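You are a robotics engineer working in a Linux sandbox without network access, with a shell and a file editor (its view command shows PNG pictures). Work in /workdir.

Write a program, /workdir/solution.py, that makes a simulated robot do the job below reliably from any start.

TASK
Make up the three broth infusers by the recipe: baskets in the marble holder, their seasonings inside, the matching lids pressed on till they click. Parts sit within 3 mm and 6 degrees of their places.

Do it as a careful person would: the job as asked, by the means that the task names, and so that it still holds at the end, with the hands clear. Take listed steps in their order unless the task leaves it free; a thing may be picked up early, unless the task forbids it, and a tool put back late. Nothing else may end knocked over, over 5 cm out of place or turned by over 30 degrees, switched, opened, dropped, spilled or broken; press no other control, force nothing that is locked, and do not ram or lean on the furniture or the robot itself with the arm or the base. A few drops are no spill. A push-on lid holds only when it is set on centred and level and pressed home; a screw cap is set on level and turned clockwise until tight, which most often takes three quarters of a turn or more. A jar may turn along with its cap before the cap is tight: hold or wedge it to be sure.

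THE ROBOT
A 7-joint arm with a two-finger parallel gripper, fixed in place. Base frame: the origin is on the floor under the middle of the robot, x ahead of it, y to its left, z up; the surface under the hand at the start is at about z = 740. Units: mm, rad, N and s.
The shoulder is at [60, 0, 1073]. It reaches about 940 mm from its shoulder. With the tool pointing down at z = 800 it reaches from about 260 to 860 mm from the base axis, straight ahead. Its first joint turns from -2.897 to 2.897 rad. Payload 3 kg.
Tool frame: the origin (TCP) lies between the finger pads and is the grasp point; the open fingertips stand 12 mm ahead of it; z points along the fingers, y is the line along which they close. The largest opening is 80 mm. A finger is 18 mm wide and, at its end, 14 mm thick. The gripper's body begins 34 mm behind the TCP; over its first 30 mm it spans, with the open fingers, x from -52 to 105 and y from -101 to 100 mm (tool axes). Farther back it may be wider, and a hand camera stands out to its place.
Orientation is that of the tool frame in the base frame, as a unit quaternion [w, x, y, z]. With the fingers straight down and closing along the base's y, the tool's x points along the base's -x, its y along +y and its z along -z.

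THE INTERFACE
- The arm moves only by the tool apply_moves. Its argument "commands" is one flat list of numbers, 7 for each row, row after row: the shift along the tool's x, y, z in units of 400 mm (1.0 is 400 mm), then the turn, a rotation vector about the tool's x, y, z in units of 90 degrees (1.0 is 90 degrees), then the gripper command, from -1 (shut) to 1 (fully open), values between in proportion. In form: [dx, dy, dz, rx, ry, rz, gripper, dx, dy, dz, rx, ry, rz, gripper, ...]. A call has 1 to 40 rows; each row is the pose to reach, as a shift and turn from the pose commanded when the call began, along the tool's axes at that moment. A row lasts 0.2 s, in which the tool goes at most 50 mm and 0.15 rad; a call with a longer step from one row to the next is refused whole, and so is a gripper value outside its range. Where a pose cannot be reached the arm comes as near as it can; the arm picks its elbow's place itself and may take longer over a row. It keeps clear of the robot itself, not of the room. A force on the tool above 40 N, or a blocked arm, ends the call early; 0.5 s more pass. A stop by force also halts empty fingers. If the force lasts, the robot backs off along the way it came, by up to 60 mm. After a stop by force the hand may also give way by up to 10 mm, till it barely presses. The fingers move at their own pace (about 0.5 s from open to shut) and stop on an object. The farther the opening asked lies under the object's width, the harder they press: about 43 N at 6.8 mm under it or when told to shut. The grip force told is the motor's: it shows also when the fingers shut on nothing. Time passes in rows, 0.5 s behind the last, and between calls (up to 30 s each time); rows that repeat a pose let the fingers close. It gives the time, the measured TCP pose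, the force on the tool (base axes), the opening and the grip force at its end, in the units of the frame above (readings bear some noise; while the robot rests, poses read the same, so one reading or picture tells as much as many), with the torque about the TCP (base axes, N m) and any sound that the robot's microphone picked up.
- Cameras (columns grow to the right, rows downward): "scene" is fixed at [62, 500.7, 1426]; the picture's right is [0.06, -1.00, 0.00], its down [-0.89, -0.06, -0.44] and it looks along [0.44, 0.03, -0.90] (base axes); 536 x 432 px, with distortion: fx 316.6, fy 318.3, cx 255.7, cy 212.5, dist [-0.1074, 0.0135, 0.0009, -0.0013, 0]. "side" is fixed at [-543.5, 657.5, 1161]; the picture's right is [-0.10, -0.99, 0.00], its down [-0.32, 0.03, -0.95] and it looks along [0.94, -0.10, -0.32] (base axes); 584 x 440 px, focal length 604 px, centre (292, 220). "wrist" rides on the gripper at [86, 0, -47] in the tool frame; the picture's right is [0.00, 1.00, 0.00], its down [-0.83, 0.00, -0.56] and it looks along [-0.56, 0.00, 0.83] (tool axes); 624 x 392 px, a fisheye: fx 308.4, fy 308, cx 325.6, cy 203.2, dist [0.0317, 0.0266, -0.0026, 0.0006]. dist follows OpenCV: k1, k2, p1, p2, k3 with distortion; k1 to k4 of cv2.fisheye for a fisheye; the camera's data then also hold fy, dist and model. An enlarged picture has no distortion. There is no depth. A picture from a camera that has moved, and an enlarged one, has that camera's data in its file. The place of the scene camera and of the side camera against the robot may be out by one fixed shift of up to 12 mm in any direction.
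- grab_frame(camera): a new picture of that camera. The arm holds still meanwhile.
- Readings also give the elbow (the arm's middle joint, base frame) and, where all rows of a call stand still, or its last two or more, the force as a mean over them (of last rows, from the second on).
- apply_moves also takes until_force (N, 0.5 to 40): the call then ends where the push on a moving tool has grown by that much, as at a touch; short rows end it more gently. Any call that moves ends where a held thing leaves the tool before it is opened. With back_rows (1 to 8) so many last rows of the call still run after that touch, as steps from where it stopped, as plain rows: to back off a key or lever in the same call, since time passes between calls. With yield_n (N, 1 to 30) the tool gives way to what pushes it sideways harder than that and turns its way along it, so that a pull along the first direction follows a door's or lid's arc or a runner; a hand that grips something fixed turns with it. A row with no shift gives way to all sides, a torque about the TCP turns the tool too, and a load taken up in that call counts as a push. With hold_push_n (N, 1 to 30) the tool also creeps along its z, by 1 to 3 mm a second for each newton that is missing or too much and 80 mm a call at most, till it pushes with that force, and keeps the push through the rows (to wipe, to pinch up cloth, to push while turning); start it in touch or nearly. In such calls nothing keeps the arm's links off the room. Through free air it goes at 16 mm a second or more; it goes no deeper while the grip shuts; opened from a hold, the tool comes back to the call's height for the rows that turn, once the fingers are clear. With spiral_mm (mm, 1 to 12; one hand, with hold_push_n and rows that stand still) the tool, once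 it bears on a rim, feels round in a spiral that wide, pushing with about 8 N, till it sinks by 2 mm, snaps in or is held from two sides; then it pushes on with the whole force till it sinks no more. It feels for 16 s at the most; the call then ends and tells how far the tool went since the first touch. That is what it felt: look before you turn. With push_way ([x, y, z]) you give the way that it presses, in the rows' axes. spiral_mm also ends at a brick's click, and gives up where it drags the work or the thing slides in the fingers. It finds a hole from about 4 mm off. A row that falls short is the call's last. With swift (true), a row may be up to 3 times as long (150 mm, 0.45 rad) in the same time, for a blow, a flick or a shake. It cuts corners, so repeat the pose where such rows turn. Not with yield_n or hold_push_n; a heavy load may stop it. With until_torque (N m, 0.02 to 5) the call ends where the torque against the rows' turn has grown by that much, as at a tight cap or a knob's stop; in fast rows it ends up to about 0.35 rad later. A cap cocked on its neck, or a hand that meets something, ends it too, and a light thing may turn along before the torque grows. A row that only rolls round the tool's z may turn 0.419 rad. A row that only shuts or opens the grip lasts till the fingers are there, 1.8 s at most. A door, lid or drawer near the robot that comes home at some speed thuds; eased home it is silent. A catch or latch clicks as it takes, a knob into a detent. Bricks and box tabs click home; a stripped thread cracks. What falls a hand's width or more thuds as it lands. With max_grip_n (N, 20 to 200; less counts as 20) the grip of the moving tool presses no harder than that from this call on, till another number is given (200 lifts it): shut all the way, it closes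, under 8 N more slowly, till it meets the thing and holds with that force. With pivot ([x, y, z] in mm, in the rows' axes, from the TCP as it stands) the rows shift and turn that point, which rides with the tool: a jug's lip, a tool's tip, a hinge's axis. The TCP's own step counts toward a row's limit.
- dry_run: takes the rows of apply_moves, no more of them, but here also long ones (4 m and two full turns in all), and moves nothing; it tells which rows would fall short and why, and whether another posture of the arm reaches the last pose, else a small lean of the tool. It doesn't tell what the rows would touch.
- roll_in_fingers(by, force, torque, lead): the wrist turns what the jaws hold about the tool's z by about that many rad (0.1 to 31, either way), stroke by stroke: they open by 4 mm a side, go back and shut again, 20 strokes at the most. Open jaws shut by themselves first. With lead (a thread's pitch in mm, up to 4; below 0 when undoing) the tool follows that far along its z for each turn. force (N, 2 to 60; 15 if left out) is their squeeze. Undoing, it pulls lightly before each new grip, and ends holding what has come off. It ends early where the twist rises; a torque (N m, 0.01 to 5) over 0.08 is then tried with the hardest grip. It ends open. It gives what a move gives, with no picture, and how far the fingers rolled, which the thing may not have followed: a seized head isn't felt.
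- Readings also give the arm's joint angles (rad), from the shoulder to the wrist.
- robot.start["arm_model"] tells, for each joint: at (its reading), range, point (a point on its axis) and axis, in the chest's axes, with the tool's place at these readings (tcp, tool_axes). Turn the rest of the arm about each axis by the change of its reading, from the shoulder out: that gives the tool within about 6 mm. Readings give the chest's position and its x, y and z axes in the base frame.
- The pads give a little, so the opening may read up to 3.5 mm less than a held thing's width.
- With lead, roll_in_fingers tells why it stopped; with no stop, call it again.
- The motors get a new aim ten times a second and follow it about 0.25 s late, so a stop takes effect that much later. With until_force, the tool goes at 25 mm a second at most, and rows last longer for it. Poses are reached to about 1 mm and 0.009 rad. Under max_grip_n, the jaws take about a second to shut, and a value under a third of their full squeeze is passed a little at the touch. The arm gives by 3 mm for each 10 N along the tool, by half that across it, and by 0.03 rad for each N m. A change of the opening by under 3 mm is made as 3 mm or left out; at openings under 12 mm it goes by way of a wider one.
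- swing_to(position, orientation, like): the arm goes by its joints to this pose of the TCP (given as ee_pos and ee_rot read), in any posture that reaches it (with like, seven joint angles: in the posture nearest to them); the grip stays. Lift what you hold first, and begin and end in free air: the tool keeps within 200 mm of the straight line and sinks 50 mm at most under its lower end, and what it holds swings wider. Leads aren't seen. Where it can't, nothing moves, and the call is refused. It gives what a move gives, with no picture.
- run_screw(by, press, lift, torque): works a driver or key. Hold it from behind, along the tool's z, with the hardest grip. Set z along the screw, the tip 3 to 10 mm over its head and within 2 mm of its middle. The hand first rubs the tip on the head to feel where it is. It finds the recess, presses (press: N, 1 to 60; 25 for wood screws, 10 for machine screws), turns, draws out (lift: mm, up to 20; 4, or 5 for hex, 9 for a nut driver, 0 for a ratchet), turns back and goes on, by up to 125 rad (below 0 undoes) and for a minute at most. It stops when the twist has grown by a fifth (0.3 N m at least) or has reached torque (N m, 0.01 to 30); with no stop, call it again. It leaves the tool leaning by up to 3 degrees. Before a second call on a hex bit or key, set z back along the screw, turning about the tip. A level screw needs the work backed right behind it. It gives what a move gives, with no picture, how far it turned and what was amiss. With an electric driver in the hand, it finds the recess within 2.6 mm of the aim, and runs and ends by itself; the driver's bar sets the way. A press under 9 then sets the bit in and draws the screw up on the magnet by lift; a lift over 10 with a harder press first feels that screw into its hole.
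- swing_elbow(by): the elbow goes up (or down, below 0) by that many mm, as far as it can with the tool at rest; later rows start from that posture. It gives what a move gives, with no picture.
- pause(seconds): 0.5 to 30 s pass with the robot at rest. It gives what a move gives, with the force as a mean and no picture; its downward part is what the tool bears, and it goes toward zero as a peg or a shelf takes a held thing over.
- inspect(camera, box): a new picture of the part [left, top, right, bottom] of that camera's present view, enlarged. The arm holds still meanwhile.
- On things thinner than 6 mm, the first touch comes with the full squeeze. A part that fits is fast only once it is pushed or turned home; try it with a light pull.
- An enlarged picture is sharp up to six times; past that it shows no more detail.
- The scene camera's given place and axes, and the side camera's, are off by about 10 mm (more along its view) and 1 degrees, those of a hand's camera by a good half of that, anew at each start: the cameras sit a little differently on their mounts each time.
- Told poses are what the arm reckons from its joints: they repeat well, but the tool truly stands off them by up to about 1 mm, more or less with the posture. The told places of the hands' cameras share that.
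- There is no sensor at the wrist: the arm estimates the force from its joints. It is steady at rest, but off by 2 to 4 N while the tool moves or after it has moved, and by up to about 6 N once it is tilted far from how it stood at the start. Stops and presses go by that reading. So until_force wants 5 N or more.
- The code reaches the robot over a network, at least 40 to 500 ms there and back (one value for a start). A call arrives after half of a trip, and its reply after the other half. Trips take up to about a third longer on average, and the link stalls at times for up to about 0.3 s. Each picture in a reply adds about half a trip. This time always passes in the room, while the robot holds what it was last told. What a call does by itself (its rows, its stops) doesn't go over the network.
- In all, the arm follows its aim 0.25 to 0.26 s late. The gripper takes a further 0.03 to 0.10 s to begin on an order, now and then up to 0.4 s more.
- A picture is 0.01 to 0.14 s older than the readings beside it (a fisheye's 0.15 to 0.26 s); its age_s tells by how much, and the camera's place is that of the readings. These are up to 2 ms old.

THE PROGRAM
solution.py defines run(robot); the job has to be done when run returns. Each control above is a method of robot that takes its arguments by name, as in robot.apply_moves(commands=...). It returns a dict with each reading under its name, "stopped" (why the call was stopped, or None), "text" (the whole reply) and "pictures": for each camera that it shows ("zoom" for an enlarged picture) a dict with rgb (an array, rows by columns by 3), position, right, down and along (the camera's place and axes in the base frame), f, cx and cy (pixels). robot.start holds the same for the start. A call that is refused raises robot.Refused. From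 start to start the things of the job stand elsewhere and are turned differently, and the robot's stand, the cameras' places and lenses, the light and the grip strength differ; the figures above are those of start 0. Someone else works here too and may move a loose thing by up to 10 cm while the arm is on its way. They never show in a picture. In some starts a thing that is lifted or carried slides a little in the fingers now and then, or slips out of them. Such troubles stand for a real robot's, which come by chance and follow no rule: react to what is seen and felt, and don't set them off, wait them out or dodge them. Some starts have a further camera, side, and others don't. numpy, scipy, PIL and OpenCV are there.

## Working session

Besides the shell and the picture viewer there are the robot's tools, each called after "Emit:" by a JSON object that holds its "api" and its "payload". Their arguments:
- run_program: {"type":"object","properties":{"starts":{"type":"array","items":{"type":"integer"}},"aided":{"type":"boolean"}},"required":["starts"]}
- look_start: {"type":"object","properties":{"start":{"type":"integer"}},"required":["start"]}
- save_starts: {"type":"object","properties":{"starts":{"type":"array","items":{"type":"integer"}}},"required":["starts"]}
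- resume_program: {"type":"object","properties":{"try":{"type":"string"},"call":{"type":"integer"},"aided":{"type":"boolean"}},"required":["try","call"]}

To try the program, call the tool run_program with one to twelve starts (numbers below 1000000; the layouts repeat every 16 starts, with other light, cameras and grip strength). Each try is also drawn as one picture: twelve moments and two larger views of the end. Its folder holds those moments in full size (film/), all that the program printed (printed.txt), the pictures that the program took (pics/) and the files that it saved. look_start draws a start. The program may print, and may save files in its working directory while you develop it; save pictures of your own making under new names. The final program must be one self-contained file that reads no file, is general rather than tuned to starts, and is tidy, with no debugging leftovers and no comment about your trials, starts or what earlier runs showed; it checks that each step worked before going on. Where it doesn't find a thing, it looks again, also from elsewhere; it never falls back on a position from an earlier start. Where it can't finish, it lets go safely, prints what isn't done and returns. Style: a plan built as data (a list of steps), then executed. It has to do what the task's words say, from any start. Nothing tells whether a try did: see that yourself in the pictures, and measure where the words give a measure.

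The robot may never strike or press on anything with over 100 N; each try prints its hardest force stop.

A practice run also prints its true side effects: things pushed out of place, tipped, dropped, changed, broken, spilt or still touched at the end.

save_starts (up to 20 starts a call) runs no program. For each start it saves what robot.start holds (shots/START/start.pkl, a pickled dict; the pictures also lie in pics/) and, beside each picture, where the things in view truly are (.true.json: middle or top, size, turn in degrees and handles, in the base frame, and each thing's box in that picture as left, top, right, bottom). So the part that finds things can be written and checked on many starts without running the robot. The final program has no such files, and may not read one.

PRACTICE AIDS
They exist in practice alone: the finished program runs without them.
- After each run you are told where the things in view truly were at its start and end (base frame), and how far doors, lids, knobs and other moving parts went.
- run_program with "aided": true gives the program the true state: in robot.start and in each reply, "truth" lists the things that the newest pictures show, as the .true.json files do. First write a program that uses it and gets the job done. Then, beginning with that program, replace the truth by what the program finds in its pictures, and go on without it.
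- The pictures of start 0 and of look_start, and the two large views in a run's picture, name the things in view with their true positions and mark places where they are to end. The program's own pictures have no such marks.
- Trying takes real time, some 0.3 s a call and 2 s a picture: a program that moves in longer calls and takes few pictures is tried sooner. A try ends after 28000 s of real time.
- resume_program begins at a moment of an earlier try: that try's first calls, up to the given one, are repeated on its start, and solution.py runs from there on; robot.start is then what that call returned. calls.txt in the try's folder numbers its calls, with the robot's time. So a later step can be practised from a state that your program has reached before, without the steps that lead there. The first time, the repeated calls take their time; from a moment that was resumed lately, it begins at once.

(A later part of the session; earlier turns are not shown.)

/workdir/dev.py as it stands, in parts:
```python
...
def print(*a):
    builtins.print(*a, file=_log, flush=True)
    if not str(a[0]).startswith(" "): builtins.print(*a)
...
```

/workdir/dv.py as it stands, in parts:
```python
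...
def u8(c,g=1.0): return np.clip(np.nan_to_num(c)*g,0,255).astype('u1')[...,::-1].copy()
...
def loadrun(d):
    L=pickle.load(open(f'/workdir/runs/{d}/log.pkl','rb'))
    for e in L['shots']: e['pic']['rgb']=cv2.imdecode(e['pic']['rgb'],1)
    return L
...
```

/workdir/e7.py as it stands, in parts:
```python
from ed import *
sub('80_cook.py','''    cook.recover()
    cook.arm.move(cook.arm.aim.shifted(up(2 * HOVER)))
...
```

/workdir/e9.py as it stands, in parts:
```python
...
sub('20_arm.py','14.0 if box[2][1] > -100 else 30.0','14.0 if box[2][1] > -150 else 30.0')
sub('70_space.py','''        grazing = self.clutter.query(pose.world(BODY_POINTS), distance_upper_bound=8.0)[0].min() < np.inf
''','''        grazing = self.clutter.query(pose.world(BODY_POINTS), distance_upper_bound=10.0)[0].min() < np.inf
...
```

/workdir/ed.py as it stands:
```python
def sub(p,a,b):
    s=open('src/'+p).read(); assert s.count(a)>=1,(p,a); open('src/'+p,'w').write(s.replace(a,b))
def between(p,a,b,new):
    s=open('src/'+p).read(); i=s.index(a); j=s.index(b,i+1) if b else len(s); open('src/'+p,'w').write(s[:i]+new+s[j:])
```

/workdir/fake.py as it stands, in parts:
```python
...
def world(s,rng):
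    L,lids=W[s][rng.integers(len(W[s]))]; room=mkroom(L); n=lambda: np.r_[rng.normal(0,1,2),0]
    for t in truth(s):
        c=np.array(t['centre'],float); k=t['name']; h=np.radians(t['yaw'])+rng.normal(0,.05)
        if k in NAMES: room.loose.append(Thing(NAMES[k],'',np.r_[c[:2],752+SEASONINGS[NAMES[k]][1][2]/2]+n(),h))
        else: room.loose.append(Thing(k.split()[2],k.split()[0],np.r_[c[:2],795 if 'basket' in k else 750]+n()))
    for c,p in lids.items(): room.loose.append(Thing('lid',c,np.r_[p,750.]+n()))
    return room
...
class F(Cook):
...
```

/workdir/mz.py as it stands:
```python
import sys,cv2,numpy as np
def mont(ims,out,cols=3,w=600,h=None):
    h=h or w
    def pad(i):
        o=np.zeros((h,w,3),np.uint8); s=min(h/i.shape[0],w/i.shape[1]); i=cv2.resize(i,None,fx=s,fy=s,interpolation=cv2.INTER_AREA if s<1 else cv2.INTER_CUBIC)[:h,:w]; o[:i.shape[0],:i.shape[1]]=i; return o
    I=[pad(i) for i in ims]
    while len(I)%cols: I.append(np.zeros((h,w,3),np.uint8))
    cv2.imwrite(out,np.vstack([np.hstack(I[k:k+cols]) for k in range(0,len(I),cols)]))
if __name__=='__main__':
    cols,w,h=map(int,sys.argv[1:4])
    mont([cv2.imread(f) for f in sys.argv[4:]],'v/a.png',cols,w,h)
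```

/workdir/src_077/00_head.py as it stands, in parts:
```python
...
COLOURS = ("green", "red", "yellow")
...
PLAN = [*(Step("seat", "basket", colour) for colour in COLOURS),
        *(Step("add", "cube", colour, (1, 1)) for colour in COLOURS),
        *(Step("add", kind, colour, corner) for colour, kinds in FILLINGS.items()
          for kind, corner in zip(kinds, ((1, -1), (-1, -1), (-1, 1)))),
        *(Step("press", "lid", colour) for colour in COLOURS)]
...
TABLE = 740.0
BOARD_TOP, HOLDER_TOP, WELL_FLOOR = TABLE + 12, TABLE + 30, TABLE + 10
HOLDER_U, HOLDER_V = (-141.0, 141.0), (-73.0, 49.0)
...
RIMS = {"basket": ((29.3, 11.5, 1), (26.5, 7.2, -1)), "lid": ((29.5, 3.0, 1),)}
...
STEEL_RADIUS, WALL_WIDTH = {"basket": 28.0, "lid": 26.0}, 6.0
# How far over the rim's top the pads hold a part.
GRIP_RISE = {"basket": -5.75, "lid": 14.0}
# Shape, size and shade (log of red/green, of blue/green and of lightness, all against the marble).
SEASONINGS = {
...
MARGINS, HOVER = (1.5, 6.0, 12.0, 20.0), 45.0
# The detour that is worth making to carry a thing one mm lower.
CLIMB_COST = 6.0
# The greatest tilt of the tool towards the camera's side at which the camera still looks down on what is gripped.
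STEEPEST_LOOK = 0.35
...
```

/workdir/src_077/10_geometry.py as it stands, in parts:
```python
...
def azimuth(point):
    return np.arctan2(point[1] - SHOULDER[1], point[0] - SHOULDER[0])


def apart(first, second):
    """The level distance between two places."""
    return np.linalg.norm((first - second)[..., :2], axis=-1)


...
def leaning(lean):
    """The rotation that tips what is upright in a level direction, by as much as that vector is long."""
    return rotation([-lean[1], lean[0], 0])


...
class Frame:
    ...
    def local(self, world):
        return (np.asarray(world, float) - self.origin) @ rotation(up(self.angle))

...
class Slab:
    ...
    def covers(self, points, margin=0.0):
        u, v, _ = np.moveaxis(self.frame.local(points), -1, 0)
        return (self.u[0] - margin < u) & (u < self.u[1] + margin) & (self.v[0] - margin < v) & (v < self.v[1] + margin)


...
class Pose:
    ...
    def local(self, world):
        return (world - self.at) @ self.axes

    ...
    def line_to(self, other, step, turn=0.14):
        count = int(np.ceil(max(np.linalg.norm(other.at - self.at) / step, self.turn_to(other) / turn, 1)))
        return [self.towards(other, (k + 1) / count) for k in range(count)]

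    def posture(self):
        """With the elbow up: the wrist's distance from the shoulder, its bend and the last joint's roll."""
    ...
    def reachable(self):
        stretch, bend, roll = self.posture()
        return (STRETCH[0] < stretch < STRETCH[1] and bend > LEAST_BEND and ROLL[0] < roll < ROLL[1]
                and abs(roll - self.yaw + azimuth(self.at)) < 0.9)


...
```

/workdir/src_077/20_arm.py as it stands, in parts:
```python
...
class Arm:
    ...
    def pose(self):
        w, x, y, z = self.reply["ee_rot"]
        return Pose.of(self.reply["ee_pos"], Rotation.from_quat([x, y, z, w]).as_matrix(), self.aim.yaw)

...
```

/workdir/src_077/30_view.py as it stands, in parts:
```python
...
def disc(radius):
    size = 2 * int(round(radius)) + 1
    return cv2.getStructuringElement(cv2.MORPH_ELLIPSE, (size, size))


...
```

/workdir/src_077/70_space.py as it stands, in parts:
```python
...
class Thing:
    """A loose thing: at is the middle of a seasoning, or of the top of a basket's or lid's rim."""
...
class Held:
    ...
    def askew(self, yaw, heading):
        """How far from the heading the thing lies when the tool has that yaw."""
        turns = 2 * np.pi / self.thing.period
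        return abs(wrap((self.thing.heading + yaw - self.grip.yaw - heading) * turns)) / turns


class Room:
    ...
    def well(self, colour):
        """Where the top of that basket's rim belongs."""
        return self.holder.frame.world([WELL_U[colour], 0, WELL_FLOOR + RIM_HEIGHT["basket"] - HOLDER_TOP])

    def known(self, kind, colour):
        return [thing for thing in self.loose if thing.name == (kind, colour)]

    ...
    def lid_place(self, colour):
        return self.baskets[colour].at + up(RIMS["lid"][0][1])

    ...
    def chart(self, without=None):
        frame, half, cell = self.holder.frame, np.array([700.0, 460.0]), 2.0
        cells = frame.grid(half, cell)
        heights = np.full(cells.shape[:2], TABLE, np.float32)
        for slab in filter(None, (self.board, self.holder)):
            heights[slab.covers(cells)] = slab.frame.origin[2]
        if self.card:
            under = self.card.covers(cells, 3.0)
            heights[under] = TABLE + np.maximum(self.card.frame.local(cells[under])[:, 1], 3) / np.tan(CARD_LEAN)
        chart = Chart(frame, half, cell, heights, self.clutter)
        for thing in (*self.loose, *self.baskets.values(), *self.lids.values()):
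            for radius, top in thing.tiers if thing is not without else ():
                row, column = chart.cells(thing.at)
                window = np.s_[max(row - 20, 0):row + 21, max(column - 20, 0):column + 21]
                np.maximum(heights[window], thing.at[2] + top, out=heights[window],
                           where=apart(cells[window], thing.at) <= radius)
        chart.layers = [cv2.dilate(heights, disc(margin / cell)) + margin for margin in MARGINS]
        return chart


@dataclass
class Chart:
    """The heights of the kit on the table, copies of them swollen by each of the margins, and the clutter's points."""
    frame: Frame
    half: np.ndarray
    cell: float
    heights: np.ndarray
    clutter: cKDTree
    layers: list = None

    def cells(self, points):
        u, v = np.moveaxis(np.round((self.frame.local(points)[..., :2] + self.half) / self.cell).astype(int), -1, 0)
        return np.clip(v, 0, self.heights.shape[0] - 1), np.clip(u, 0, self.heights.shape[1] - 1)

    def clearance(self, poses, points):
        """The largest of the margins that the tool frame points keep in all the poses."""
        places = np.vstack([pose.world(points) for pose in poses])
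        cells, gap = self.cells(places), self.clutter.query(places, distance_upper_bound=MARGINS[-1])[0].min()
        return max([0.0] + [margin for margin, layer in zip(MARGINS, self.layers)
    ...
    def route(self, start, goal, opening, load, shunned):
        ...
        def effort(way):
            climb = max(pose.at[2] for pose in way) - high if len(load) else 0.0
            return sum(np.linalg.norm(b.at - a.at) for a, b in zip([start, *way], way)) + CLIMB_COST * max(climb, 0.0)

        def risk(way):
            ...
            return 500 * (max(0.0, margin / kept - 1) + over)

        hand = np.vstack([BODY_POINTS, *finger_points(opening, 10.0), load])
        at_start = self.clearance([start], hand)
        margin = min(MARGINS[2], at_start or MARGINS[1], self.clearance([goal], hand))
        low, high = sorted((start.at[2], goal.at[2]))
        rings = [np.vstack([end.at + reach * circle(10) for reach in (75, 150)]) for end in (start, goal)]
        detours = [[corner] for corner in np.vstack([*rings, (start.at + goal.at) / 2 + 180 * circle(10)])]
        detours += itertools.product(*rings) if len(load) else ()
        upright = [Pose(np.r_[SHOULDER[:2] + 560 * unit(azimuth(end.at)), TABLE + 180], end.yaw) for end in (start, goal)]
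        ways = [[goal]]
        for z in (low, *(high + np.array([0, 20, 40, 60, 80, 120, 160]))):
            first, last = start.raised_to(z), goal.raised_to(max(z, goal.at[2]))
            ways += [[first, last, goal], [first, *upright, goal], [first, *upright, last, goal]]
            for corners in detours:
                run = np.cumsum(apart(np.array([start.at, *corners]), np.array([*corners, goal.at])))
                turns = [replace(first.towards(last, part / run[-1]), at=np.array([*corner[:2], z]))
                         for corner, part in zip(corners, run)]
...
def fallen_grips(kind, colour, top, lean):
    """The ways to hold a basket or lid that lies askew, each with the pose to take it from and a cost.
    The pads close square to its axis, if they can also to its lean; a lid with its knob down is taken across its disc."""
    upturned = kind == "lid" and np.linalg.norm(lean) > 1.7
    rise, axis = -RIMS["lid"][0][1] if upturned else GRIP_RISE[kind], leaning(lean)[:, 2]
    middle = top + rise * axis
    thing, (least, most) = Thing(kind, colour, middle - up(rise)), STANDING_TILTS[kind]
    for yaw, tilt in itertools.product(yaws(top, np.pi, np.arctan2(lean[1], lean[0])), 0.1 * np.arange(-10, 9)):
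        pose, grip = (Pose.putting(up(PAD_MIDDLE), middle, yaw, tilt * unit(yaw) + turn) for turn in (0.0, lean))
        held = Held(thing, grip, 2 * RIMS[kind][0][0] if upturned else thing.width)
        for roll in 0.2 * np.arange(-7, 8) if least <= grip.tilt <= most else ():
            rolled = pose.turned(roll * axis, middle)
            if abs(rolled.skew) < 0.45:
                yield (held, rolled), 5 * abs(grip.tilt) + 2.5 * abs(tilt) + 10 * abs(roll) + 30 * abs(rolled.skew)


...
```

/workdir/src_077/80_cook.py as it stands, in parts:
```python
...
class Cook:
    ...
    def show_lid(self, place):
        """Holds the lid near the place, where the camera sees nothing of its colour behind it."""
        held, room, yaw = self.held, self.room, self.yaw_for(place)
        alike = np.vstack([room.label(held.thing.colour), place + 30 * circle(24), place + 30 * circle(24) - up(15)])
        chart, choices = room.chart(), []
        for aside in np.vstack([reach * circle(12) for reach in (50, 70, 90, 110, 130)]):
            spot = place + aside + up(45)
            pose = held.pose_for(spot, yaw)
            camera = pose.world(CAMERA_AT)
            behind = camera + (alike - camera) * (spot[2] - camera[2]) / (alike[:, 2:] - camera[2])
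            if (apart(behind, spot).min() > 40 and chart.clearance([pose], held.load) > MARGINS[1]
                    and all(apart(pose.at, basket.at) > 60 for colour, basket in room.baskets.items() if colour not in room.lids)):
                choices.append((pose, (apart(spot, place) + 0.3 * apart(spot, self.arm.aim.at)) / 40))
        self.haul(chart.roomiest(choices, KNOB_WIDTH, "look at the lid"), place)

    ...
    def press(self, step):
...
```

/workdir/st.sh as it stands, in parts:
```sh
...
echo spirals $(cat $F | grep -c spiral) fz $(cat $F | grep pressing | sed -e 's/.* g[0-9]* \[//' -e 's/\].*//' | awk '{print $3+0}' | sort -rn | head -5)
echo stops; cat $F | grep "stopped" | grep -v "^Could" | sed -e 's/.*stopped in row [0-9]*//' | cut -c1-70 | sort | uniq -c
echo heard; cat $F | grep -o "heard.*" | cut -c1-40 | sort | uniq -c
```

```bash
cd /workdir
grep -B7 -A4 -i "stopped.*\(40\|force on the tool [a-z]* *[0-9]\|exceed\|above\|rose\)" runs/078_start13/log.txt | cut -c1-260 | head -40; echo; grep -c . runs/078_start13/log.txt; grep -i "stopped" runs/078_start13/log.txt | sed 's/.*stopped/stopped/' | cut -c1-90 | sed 's/row [0-9]*//' | sort | uniq -c; grep fallen runs/078_start9/log.txt | tail -9 | grep -v Could; python - <<'E'
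from dv import *
L=loadrun('078_start9'); n=len(L['shots'])
ims=[u8(L['shots'][k]['pic']['rgb'].astype('f4'),1.2) for k in (n-3,n-1)]
mont(ims,'v/a.png',2,624,392)
E
```

```text
  234 look 53
  235 t497 7 {} j80 [408.1 556.2 899.6] err [-0.2  0.2  0. ] y-1.25 l0.55 o79.9 g0 [ 0.  0. -2.] [0.7 0.7 0.3 1.6 0.4 1.2 1. ]
  236 look 54
  237 t500 7 {} j80 [408.2 417.4 900. ] err [-0.1 -0.2  0.4] y-1.12 l0.55 o79.9 g0 [-0.  1. -2.] [0.5 0.4 0.3 2.  0.4 1.1 0.7]
  238 look 55
   fallen [400.6 496.  763.7] [-0.62 -0.62] 0.98
  239 t507 15 {} j33 [393.3 487.9 865.7] err [ 0.5 -0.3  0.1] y-0.19 l0.10 o33.5 g0 [ 1. -1. -2.] [ 0.7  0.4  0.2  2.1 -0.2  0.5  0.4]
  240 t512 21 {'until_force': 8.0, 'max_grip_n': 40.0} j33 [392.5 488.  778.3] err [-0.3 -0.2  2.7] y-0.18 l0.10 o33.5 g0 [ 1. -2. -0.] [ 0.8  0.6  0.2  2.1 -0.3  0.4  0.4] stops so far: 1, the hardest at 40 N stopped in row 20: the force on the tool passed it
  241 t513 1 {} j0 [392.6 488.2 778.6] err [0.1 0.2 0.3] y-0.18 l0.10 o16.6 g44 [ 1. -2. -0.] [ 0.8  0.6  0.2  2.1 -0.3  0.4  0.4] stops so far: 1, the hardest at 40 N
  242 t514 4 {} j0 [393.5 488.3 820. ] err [ 0.7  0.1 -0.6] y-0.18 l0.10 o16.6 g44 [ 0.  0. -1.] [ 0.8  0.5  0.2  2.1 -0.3  0.4  0.4] stops so far: 1, the hardest at 40 N
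  243 t518 12 {} j0 [356.5 429.8 811.3] err [-0.7  0.4  0.2] y0.08 l0.77 o16.6 g44 [ 1. -2. -1.] [ 0.8  0.8  0.3  1.6 -0.2  1.5  0.1] stops so far: 1, the hardest at 40 N
  244 t521 12 {'until_force': 8.0} j0 [357.5 429.7 767.2] err [0.3 0.3 1.1] y0.08 l0.78 o16.6 g44 [-0. -2.  0.] [ 0.8  0.9  0.2  1.6 -0.2  1.5  0.1] stops so far: 1, the hardest at 40 N

371
      3 stopped in : it sank and bears again, or is held from two sides; the commanded pose i
      2 stopped in : the force on the tool changed by as much as was asked; the commanded po
      5 stopped in : the force on the tool changed by as much as was asked; the commanded pos
      1 stopped in : the force on the tool passed its limit at 40 N (the readings are from a
      2 stopped in : the held thing left the tool; the commanded pose is now the measured on
   fallen [295.7 737.2 759.4] [-0.9   1.48] 0.37
   fallen [573.3 585.  759.3] [-2.22 -2.23] 0.98
   fallen [294.9 737.1 759.3] [-0.84  1.53] 0.38
   fallen [573.1 585.5 758.9] [-2.61 -1.67] 0.98
   fallen [294.9 737.  759.2] [-0.85  1.51] 0.38
   fallen [573.2 585.3 759.6] [-3.01  0.72] 0.97
```

View /workdir/v/a.png

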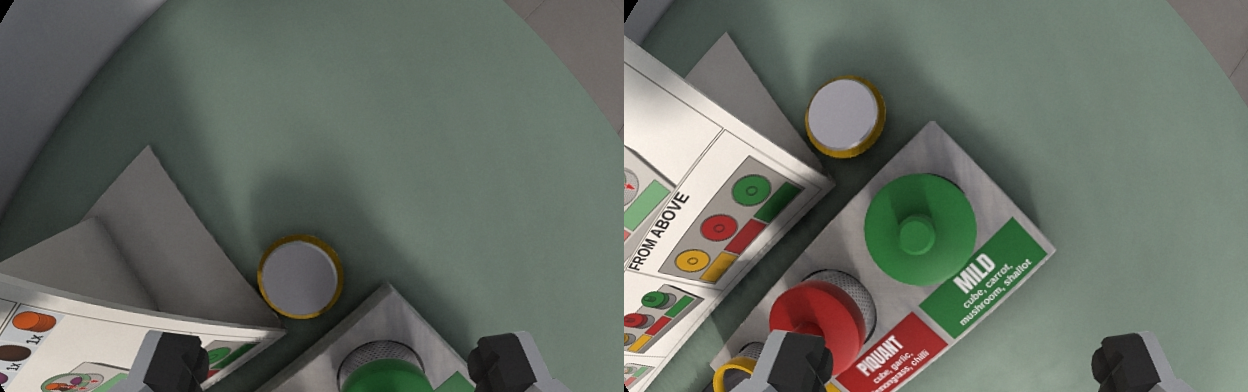

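```bash
cd /workdir
python - <<'E'
from ed import *
sub('70_space.py','''    rise, axis = -RIMS["lid"][0][1] if upturned else GRIP_RISE[kind], leaning(lean)[:, 2]
''','''    rise, axis = -RIMS["lid"][0][1] if upturned else FALLEN_RISE[kind], leaning(lean)[:, 2]
''')
sub('00_head.py','''# How far over the rim's top the pads hold a part.
GRIP_RISE = {"basket": -5.75, "lid": 14.0}
''','''# How far over the rim's top the pads hold a part that stands, and one that lies askew.
GRIP_RISE, FALLEN_RISE = {"basket": -5.75, "lid": 14.0}, {"basket": -5.75, "lid": 16.5}
''')
E
grep -n "GRIP_RISE" src/*.py | cut -c1-150; cat t61.py
```

```text
src/00_head.py:71:GRIP_RISE, FALLEN_RISE = {"basket": -5.75, "lid": 14.0}, {"basket": -5.75, "lid": 16.5}
src/70_space.py:254:            middle = np.array([*(thing.at[:2] + shift * across), max(lowest, thing.at[2] + GRIP_RISE["basket"])])
"""Carry heights per layout. t61.py SEED"""
import sys, time
from multiprocessing import Pool
from fake import *
import dv
_route=dv.Chart.route
rec=[]; FOOD=len(sys.argv)>2
def route(self,start,goal,opening,load,shunned):
    t=time.time(); way=_route(self,start,goal,opening,load,shunned)
    if len(load):
        P=[start,*way]; hand=np.vstack([BODY_POINTS,*finger_points(opening,10.0),load])
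        poses=[p for a,b in zip(P,way) for p in a.line_to(b,10.0,0.08)]
        rec.append((max(p.world(load)[:,2].min()-TABLE for p in P),sum(np.linalg.norm(b.at-a.at) for a,b in zip(P,way)),self.clearance(poses,hand),time.time()-t))
    return way
dv.Chart.route=route
def one(s):
    rng=np.random.default_rng([int(sys.argv[1]),s]); np.random.seed(1); room=world(s,rng); c=F(room); out=[]; food=[0]; T=0
    for st in PLAN:
        rec.clear()
        if st.action=='add' and not FOOD:
            room.loose.remove(room.known(st.kind,'')[0]); continue
        try: getattr(c,st.action)(st); {"seat":c.seated,"add":c.added,"press":c.pressed}[st.action](st)
        except Trouble as t:
            out.append(f"!!{st.colour}{st.kind} {t} {c.last_seen.round()} r{apart(c.last_seen,SHOULDER):.0f}"); break
        h=max(r[0] for r in rec); T=max(T,max(r[3] for r in rec))
        if st.action=='add': food.append(h)
        else: out.append(f"{st.colour[0]}{st.kind[0]} h{h:3.0f} L{sum(r[1] for r in rec):4.0f} m{min(r[2] for r in rec):2.0f}")
    return f"{s:2d} "+' | '.join(out)+f" | food {np.mean(food):.0f}/{max(food):.0f} {T:.1f}s"
with Pool(2) as p: print('\n'.join(p.map(one,range(16))))
```

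```bash
cd /workdir && python - <<'E'
from ed import *
sub('70_space.py','FALLEN_RISE[kind]','GRIP_RISE[kind]')
sub('00_head.py','''# How far over the rim's top the pads hold a part that stands, and one that lies askew.
GRIP_RISE, FALLEN_RISE = {"basket": -5.75, "lid": 14.0}, {"basket": -5.75, "lid": 16.5}
''','''# How far over the rim's top the pads hold a part; on a lid that stands upright they go as low as they can.
GRIP_RISE = {"basket": -5.75, "lid": 16.5}
''')
E
cat > t74.py <<'E'
"""Plan view of the carries of the far parts. t74.py SEED"""
import sys, time
from multiprocessing import Pool
from fake import *
import dv
_route=dv.Chart.route; rec=[]
def route(self,start,goal,opening,load,shunned):
    t=time.time(); way=_route(self,start,goal,opening,load,shunned)
    if len(load): rec.append((self,[p.world(load) for p in (start,*way)],time.time()-t))
    return way
dv.Chart.route=route
def one(s):
    rng=np.random.default_rng([int(sys.argv[1]),s]); np.random.seed(1); room=world(s,rng); c=F(room); out=[]; T=0
    ch=room.chart(); im=cv2.cvtColor(np.clip((ch.heights-TABLE)*2.2+30,0,200).astype('u1'),cv2.COLOR_GRAY2BGR)
    for st in PLAN:
        rec.clear()
        if st.action=='add': room.loose.remove(room.known(st.kind,'')[0]); continue
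        try: getattr(c,st.action)(st); {"seat":c.seated,"add":c.added,"press":c.pressed}[st.action](st)
        except Trouble as t: out.append(f"!!{st.colour}{st.kind} {t}"); break
        P=np.array([p.mean(0) for r in rec for p in r[1]]); T=max(T,*(r[2] for r in rec))
        col={'green':(0,255,0),'red':(0,0,255),'yellow':(0,255,255)}[st.colour]
        for a,b in zip(P,P[1:]): cv2.line(im,tuple(int(x) for x in ch.cells(a)[::-1]),tuple(int(x) for x in ch.cells(b)[::-1]),col if st.kind=='basket' else tuple(x//2+100*(x==0) for x in col),1+int((a[2]+b[2])/2>TABLE+60))
        out.append(f"{st.colour[0]}{st.kind[0]} h{P[:,2].max()-TABLE:3.0f} L{np.linalg.norm(np.diff(P,axis=0),axis=1).sum():4.0f}")
    im=im[110:350,280:560][::-1].copy(); cv2.putText(im,str(s),(4,230),0,.5,(255,255,255))
    return f"{s:2d} "+' | '.join(out)+f" {T:.1f}s",im
with Pool(2) as p: R=p.map(one,range(16))
print('\n'.join(r[0] for r in R)); mont([r[1] for r in R],'v/a.png',4,280,240)
E
time python t74.py 0
```

```text
 0 gb h 46 L 146 | rb h 46 L 297 | yb h 46 L 397 | gl h103 L 176 | rl h104 L 356 | yl h103 L 515 0.7s
 1 gb h 46 L 205 | rb h 46 L 272 | yb h 46 L 388 | gl h103 L 252 | rl h103 L 459 | yl h103 L 467 0.5s
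 2 gb h 46 L 211 | rb h 46 L 307 | yb h 46 L 410 | gl h103 L 320 | rl h104 L 424 | yl h103 L 484 0.7s
 3 gb h 46 L 227 | rb h 86 L 465 | yb h 46 L 378 | gl h103 L 263 | rl h104 L 393 | yl h103 L 509 4.6s
 4 gb h 46 L 205 | rb h 46 L 274 | yb h 46 L 403 | gl h103 L 264 | rl h103 L 409 | yl h103 L 527 0.5s
 5 gb h 46 L 147 | rb h 46 L 279 | yb h 46 L 380 | gl h103 L 202 | rl h103 L 409 | yl h103 L 515 0.6s
 6 gb h 46 L 162 | rb h 86 L 319 | yb h 46 L 404 | gl h103 L 362 | rl h103 L 390 | yl h103 L 512 3.5s
 7 gb h 46 L 219 | rb h 46 L 383 | yb h 46 L 406 | gl h103 L 370 | rl h103 L 426 | yl h103 L 642 1.1s
 8 gb h 46 L 197 | rb h 46 L 291 | yb h 46 L 399 | gl h103 L 336 | rl h103 L 273 | yl h103 L 628 0.5s
 9 gb h 46 L 220 | rb h 86 L 298 | yb h 46 L 385 | gl h103 L 341 | rl h103 L 383 | yl h103 L 471 2.8s
10 gb h 46 L 133 | rb h 46 L 292 | yb h 46 L 446 | gl h103 L 346 | rl h103 L 312 | yl h103 L 597 1.5s
11 gb h 46 L 155 | rb h 86 L 562 | yb h 46 L 390 | gl h103 L 379 | rl h103 L 322 | yl h103 L 610 9.0s
12 gb h 46 L 170 | rb h 86 L 353 | yb h 46 L 377 | gl h103 L 309 | rl h103 L 435 | yl h103 L 463 6.7s
13 gb h 46 L 171 | rb h 46 L 278 | yb h 46 L 386 | gl h103 L 242 | rl h103 L 335 | yl h103 L 711 0.6s
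14 gb h 46 L 202 | rb h 46 L 282 | yb h 46 L 391 | gl h103 L 312 | rl h103 L 392 | yl h103 L 487 0.9s
15 gb h 46 L 200 | rb h 46 L 224 | yb h 46 L 394 | gl h103 L 331 | rl h104 L 482 | yl h103 L 496 0.6s
real	1m24.761s
user	2m35.082s
sys	0m2.843s
```

View /workdir/v/a.png

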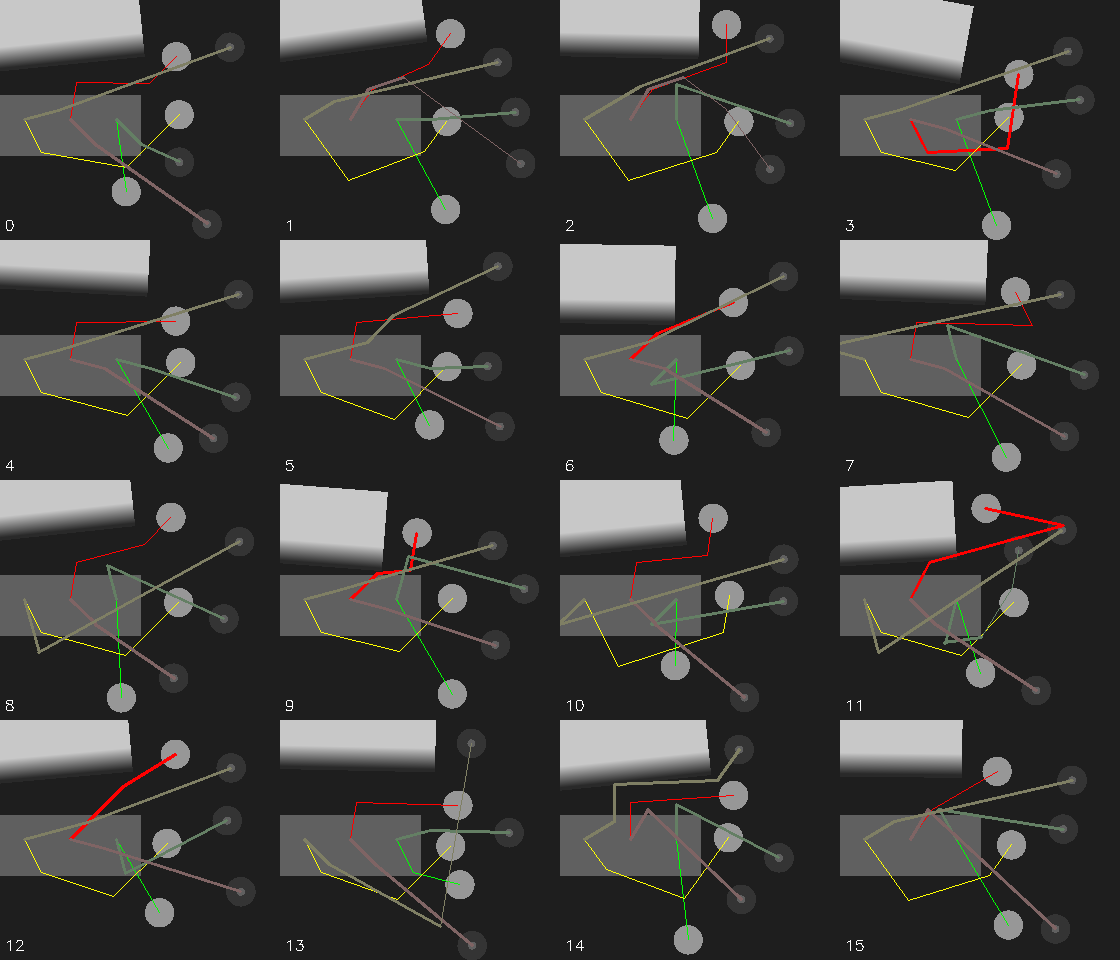

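```bash
cd /workdir
python - <<'E'
from ed import *
sub('00_head.py','''# The detour that is worth making to carry a thing one mm lower.
CLIMB_COST = 6.0
''','''# The detour that is worth making to carry a thing one mm lower, and to spare it one mm of the way
# within NOOK of the card, where the hand has little room, or over the kit, from which it would tumble.
CLIMB_COST, NOOK_COST, KIT_COST, NOOK = 6.0, 5.0, 2.0, 80.0
''')
sub('70_space.py','''        chart.layers = [cv2.dilate(heights, disc(margin / cell)) + margin for margin in MARGINS]
''','''        chart.layers = [cv2.dilate(heights, disc(margin / cell)) + margin for margin in MARGINS]
        chart.tolls = KIT_COST * (chart.layers[-1] > TABLE + MARGINS[-1])
        if self.card:
            chart.tolls += NOOK_COST * self.card.covers(cells, NOOK)
''')
sub('70_space.py','''    """The heights of the kit on the table, copies of them swollen by each of the margins, and the clutter's points."""''','''    """The heights of the kit on the table, copies of them swollen by each of the margins, the clutter's points,
    and the cost of carrying a thing over each cell."""''')
sub('70_space.py','''    layers: list = None
''','''    layers: list = None
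    tolls: np.ndarray = None
''')
sub('70_space.py','''            climb = max(pose.at[2] for pose in way) - high if len(load) else 0.0
            return sum(np.linalg.norm(b.at - a.at) for a, b in zip([start, *way], way)) + CLIMB_COST * max(climb, 0.0)
''','''            corners = np.array([pose.at for pose in (start, *way)])
            lengths = np.linalg.norm(np.diff(corners, axis=0), axis=1)
            if not len(load):
                return lengths.sum()
            places = np.linspace(corners[:-1], corners[1:], 12)
            tolls = self.tolls[self.cells(places)] + (places[..., 2] - low) / 40
            return lengths @ (1 + tolls.mean(0)) + CLIMB_COST * (corners[:, 2].max() - high)
''')
sub('70_space.py','''        detours += itertools.product(*rings) if len(load) else ()
''','''        if len(load):
            (_, back, _), (across, _, _) = self.frame.local([start.at, goal.at])
            detours += itertools.product(*rings)
            detours += [self.frame.world([[u, back - 40, 0], [u, front, 0], [across + more, front, 0]])
                        for u in range(180, 400, 30) for front in (-120, -170) for more in (0, 60)]
''')
sub('80_cook.py','''choices.append((pose, (apart(spot, place) + 0.3 * apart(spot, self.arm.aim.at)) / 40))''','''choices.append((pose, apart(spot, place) / 40 + chart.tolls[chart.cells(spot)] + aside[1] * 0))''')
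sub('80_cook.py','''apart(spot, place) / 40 + chart.tolls[chart.cells(spot)] + aside[1] * 0))''','''(apart(spot, place) + room.holder.frame.local(spot)[1]) / 40))''')
E
time python t74.py 0
```

```text
 0 gb h 46 L 152 | rb h 46 L 297 | yb h 46 L 440 | gl h103 L 293 | rl h104 L 381 | yl h103 L 590 7.6s
 1 gb h 46 L 206 | rb h 46 L 272 | yb h 46 L 464 | gl h103 L 367 | rl h103 L 551 | yl h103 L 621 1.2s
 2 gb h 46 L 215 | rb h 46 L 354 | yb h 46 L 432 | gl h103 L 414 | rl h104 L 489 | yl h156 L 908 10.5s
 3 gb h 46 L 229 | rb h 46 L 581 | yb h 46 L 474 | gl h103 L 423 | rl h104 L 379 | yl h103 L 582 7.8s
 4 gb h 46 L 206 | rb h 46 L 629 | yb h 46 L 464 | gl h103 L 344 | rl h103 L 376 | yl h103 L 598 7.7s
 5 gb h 46 L 147 | rb h 46 L 584 | yb h 46 L 435 | gl h103 L 329 | rl h103 L 385 | yl h157 L1000 11.2s
 6 gb h 46 L 163 | rb h 46 L 892 | yb h 46 L 462 | gl h103 L 417 | rl h103 L 358 | yl h157 L 916 14.0s
 7 gb h 46 L 219 | rb h 46 L 417 | yb h 46 L 464 | gl h103 L 418 | rl h103 L 396 | yl h103 L 794 6.2s
 8 gb h 46 L 209 | rb h 46 L 291 | yb h 46 L 459 | gl h103 L 378 | rl h103 L 298 | yl h103 L 709 8.2s
 9 gb h 46 L 221 | rb h 46 L 803 | yb h 46 L 475 | gl h103 L 498 | rl h103 L 377 | yl h103 L 823 5.9s
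10 gb h 46 L 133 | rb h 46 L 292 | yb h 46 L 478 | gl h103 L 395 | rl h103 L 334 | yl h103 L 719 4.2s
11 gb h 46 L 155 | rb h 86 L 562 | yb h 46 L 450 | gl h103 L 429 | rl h103 L 348 | yl h103 L 708 13.5s
12 gb h 46 L 170 | rb h 46 L 419 | yb h 46 L 437 | gl h103 L 327 | rl h103 L 426 | yl h103 L 659 12.2s
13 gb h 46 L 190 | rb h 46 L 617 | yb h 46 L 443 | gl h103 L 390 | rl h103 L 356 | yl h103 L 801 1.4s
14 gb h 46 L 206 | rb h 46 L 857 | yb h 46 L 430 | gl h103 L 383 | rl h103 L 431 | yl h156 L 752 7.4s
15 gb h 46 L 200 | rb h 46 L 224 | yb h 46 L 434 | gl h103 L 436 | rl h104 L 506 | yl h103 L 671 4.4s
real	2m37.353s
user	4m59.466s
sys	0m2.105s
```

View /workdir/v/a.png

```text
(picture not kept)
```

```bash
cd /workdir
cat > t75.py <<'E'
from fake import *
import dv
_route=dv.Chart.route
def route(self,start,goal,opening,load,shunned):
    way=_route(self,start,goal,opening,load,shunned)
    if len(load) and SHOW[0]:
        f=lambda p: f"{self.frame.local(p.at).round()} y{p.yaw-azimuth(p.at):.2f} t{p.tilt:.1f} {np.round(p.posture(),2)}"
        print('  ',f(start),'->',f(goal),len(way),''.join('.x'[not p.reachable()] for p in start.line_to(goal,25)))
    return way
dv.Chart.route=route; SHOW=[0]
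for s in (2,5,6,14,7,9):
    rng=np.random.default_rng([0,s]); np.random.seed(1); room=world(s,rng); c=F(room); print(s)
    for col in COLOURS: room.baskets[col]=Thing('basket',col,room.well(col))
    for col in COLOURS[:2]: room.lids[col]=Thing('lid',col,room.lid_place(col))
    room.loose=room.known('lid','yellow'); SHOW[0]=1; c.press(PLAN[-1])
E
python t75.py
```

```text
2
   [278. 160.  42.] y2.95 t-0.5 [679.85   0.4    2.75] -> [-157. -114.  100.] y2.30 t-0.5 [494.16   0.45   1.43] 4 ..xxxxxxxxxxx........
   [-157. -114.  100.] y2.30 t-0.5 [493.88   0.45   1.43] -> [-93.  -1.  80.] y2.45 t-0.5 [561.08   0.41   1.7 ] 3 ......
5
   [294. 184.  42.] y3.04 t-0.6 [703.3    0.37   2.92] -> [-184.  -94.  100.] y2.10 t-0.6 [561.13   0.67   1.27] 4 .xxxxxxxxx...xxxxxx....
   [-185.  -94.  100.] y2.10 t-0.6 [561.4    0.67   1.27] -> [-93.  -1.  80.] y2.27 t-0.6 [592.69   0.57   1.44] 1 ......
6
   [305. 165.  42.] y3.06 t-0.5 [696.79   0.46   2.98] -> [ -64. -108.  100.] y2.52 t-0.5 [493.06   0.32   1.64] 4 ..xxxxxxxxxxxxxxx..
   [ -64. -108.  100.] y2.52 t-0.5 [493.38   0.32   1.64] -> [-92.  -1.  80.] y2.53 t-0.5 [582.5    0.39   1.85] 3 .....
14
   [218. 178.  42.] y0.65 t0.5 [702.79   0.68   1.03] -> [-92. -71. 100.] y-0.59 t0.5 [502.74   0.31  -1.43] 4 .....xxxxxxxxxxx.
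   [-92. -72. 100.] y-0.59 t0.5 [502.58   0.31  -1.43] -> [-92.  -1.  80.] y-0.55 t0.5 [557.14   0.33  -1.3 ] 1 ...
7
   [300. 129.  42.] y0.18 t0.3 [687.58   0.66   0.25] -> [-160.  -19.   99.] y-0.44 t0.3 [597.31   0.53  -0.65] 4 ....................
   [-160.  -20.   99.] y-0.44 t0.3 [597.13   0.52  -0.66] -> [-92.  -1.  79.] y-0.34 t0.3 [587.49   0.45  -0.54] 1 ...
9
   [285. 107.  41.] y0.17 t0.2 [680.05   0.75   0.2 ] -> [ -5. -24.  99.] y-0.23 t0.2 [552.23   0.51  -0.32] 4 .............
   [ -5. -24.  98.] y-0.23 t0.2 [551.96   0.51  -0.32] -> [-92.  -1.  79.] y-0.34 t0.2 [601.54   0.59  -0.45] 4 ....
```

```bash
cd /workdir && python - <<'E'
from ed import *
between('00_head.py','# The detour that is worth making','# The greatest tilt','''# The detour that is worth making to carry a thing one mm lower, and to spare it one mm of the way over the kit,
# from which it would tumble, or over ground from which it would be hard to get back.
CLIMB_COST, KIT_COST, ASTRAY_COST = 6.0, 2.0, 5.0
# That ground: so near to the card, and so far to the holder's right, where the table may end.
NEAR_CARD, FAR_RIGHT = 80.0, 310.0
''')
sub('70_space.py','''        chart.tolls = KIT_COST * (chart.layers[-1] > TABLE + MARGINS[-1])
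        if self.card:
            chart.tolls += NOOK_COST * self.card.covers(cells, NOOK)
''','''        astray = (frame.local(cells)[..., 0] > FAR_RIGHT) | (self.card.covers(cells, NEAR_CARD) if self.card else False)
        chart.tolls = KIT_COST * (chart.layers[-1] > BOARD_TOP + MARGINS[-1] + 1) + ASTRAY_COST * astray
''')
sub('70_space.py','for u in range(180, 400, 30) for front in (-120, -170) for more in (0, 60)]','for u in np.arange(FAR_RIGHT - 5, HOLDER_U[1], -20) for front in (-120, -170) for more in (0, 60)]')
sub('80_cook.py','''                choices.append((pose, (apart(spot, place) + room.holder.frame.local(spot)[1]) / 40))''','''                roundabout = not all(stop.reachable() for stop in self.arm.aim.line_to(pose, 25.0))
                choices.append((pose, (apart(spot, place) + room.holder.frame.local(spot)[1]) / 40 + 10 * roundabout))''')
sub('80_cook.py','''        """Holds the lid near the place, where the camera sees nothing of its colour behind it."""''','''        """Holds the lid near the place, rather before than behind it, where the camera sees nothing else of its colour."""''')
E
time python t74.py 0
```

```text
 0 gb h 46 L 152 | rb h 46 L 297 | yb h 46 L 487 | gl h103 L 293 | rl h104 L 381 | yl h103 L 590 2.9s
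 1 gb h 46 L 206 | rb h 46 L 272 | yb h 46 L 456 | gl h103 L 376 | rl h103 L 551 | yl h103 L 621 1.5s
 2 gb h 46 L 215 | rb h 46 L 354 | yb h 46 L 432 | gl h103 L 415 | rl h104 L 489 | yl h103 L 713 5.9s
 3 gb h 46 L 229 | rb h 46 L 608 | yb h 46 L 467 | gl h103 L 442 | rl h104 L 379 | yl h103 L 582 2.9s
 4 gb h 46 L 206 | rb h 46 L 639 | yb h 46 L 464 | gl h103 L 345 | rl h103 L 376 | yl h103 L 598 2.4s
 5 gb h 46 L 147 | rb h 46 L 575 | yb h 46 L 435 | gl h103 L 329 | rl h103 L 385 | yl h103 L 650 6.5s
 6 gb h 46 L 163 | rb h 46 L 680 | yb h 46 L 468 | gl h103 L 429 | rl h103 L 359 | yl h103 L 735 5.6s
 7 gb h 46 L 219 | rb h 46 L 417 | yb h 46 L 464 | gl h103 L 421 | rl h103 L 396 | yl h103 L 794 3.0s
 8 gb h 46 L 209 | rb h 46 L 291 | yb h 46 L 459 | gl h103 L 378 | rl h103 L 298 | yl h103 L 709 3.1s
 9 gb h 46 L 221 | rb h 46 L 728 | yb h 46 L 469 | gl h103 L 474 | rl h103 L 377 | yl h103 L 842 3.0s
10 gb h 46 L 133 | rb h 46 L 292 | yb h 46 L 471 | gl h103 L 395 | rl h103 L 334 | yl h103 L 719 2.3s
11 gb h 46 L 155 | rb h 86 L 562 | yb h 46 L 450 | gl h103 L 429 | rl h103 L 348 | yl h103 L 708 7.3s
12 gb h 46 L 170 | rb h 46 L 419 | yb h 46 L 437 | gl h103 L 329 | rl h103 L 427 | yl h103 L 737 4.8s
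13 gb h 46 L 190 | rb h 46 L 589 | yb h 46 L 443 | gl h103 L 409 | rl h103 L 356 | yl h103 L 801 0.5s
14 gb h 46 L 206 | rb h 46 L 712 | yb h 46 L 465 | gl h103 L 381 | rl h103 L 431 | yl h103 L 660 3.7s
15 gb h 46 L 200 | rb h 46 L 224 | yb h 46 L 455 | gl h103 L 436 | rl h104 L 506 | yl h103 L 671 2.4s
real	1m39.932s
user	3m8.677s
sys	0m1.083s
```

View /workdir/v/a.png

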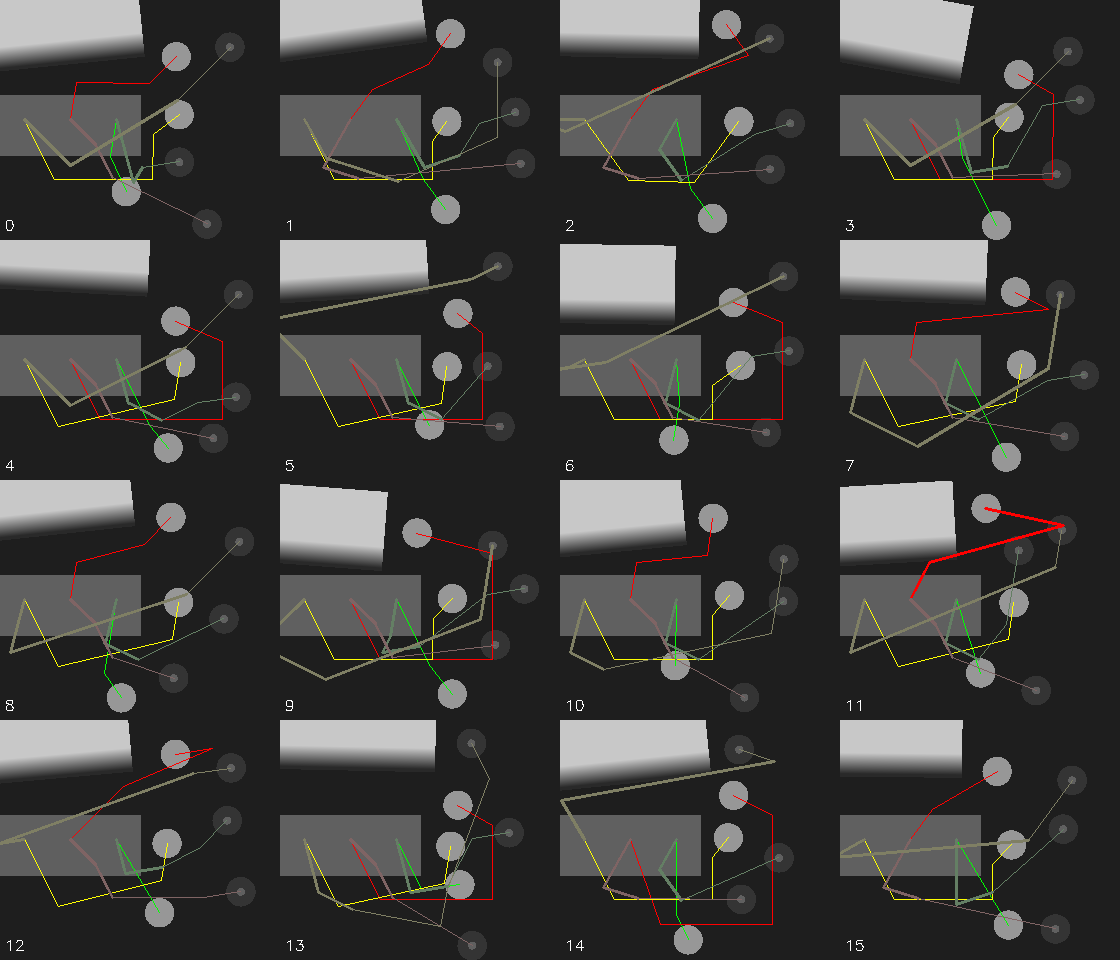

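```bash
cd /workdir && python - <<'E'
from ed import *
sub('80_cook.py','''                roundabout = not all(stop.reachable() for stop in self.arm.aim.line_to(pose, 25.0))
                choices.append((pose, (apart(spot, place) + room.holder.frame.local(spot)[1]) / 40 + 10 * roundabout))''','''                way = apart(spot, place) + apart(spot, self.arm.aim.at) / 2 + room.holder.frame.local(spot)[1]
                choices.append((pose, way / 40 + sum(not stop.reachable() for stop in self.arm.aim.line_to(pose, 25.0)) / 3))''')
E
python t74.py 0 | sed 's/gb.*| rb/rb/; s/| yb.*| yl/yl/'
```

```text
 0 rb h 46 L 297 yl h103 L 590 2.6s
 1 rb h 46 L 272 yl h103 L 621 1.5s
 2 rb h 46 L 354 yl h103 L 488 1.7s
 3 rb h 46 L 608 yl h103 L 582 2.8s
 4 rb h 46 L 639 yl h103 L 598 2.4s
 5 rb h 46 L 575 yl h103 L 504 1.4s
 6 rb h 46 L 680 yl h103 L 564 1.9s
 7 rb h 46 L 417 yl h103 L 646 2.4s
 8 rb h 46 L 291 yl h103 L 655 3.4s
 9 rb h 46 L 728 yl h103 L 520 1.8s
10 rb h 46 L 292 yl h103 L 685 2.4s
11 rb h 86 L 562 yl h103 L 636 7.1s
12 rb h 46 L 419 yl h103 L 467 4.9s
13 rb h 46 L 589 yl h103 L 814 0.5s
14 rb h 46 L 712 yl h156 L 761 4.6s
15 rb h 46 L 224 yl h103 L 556 1.5s
```

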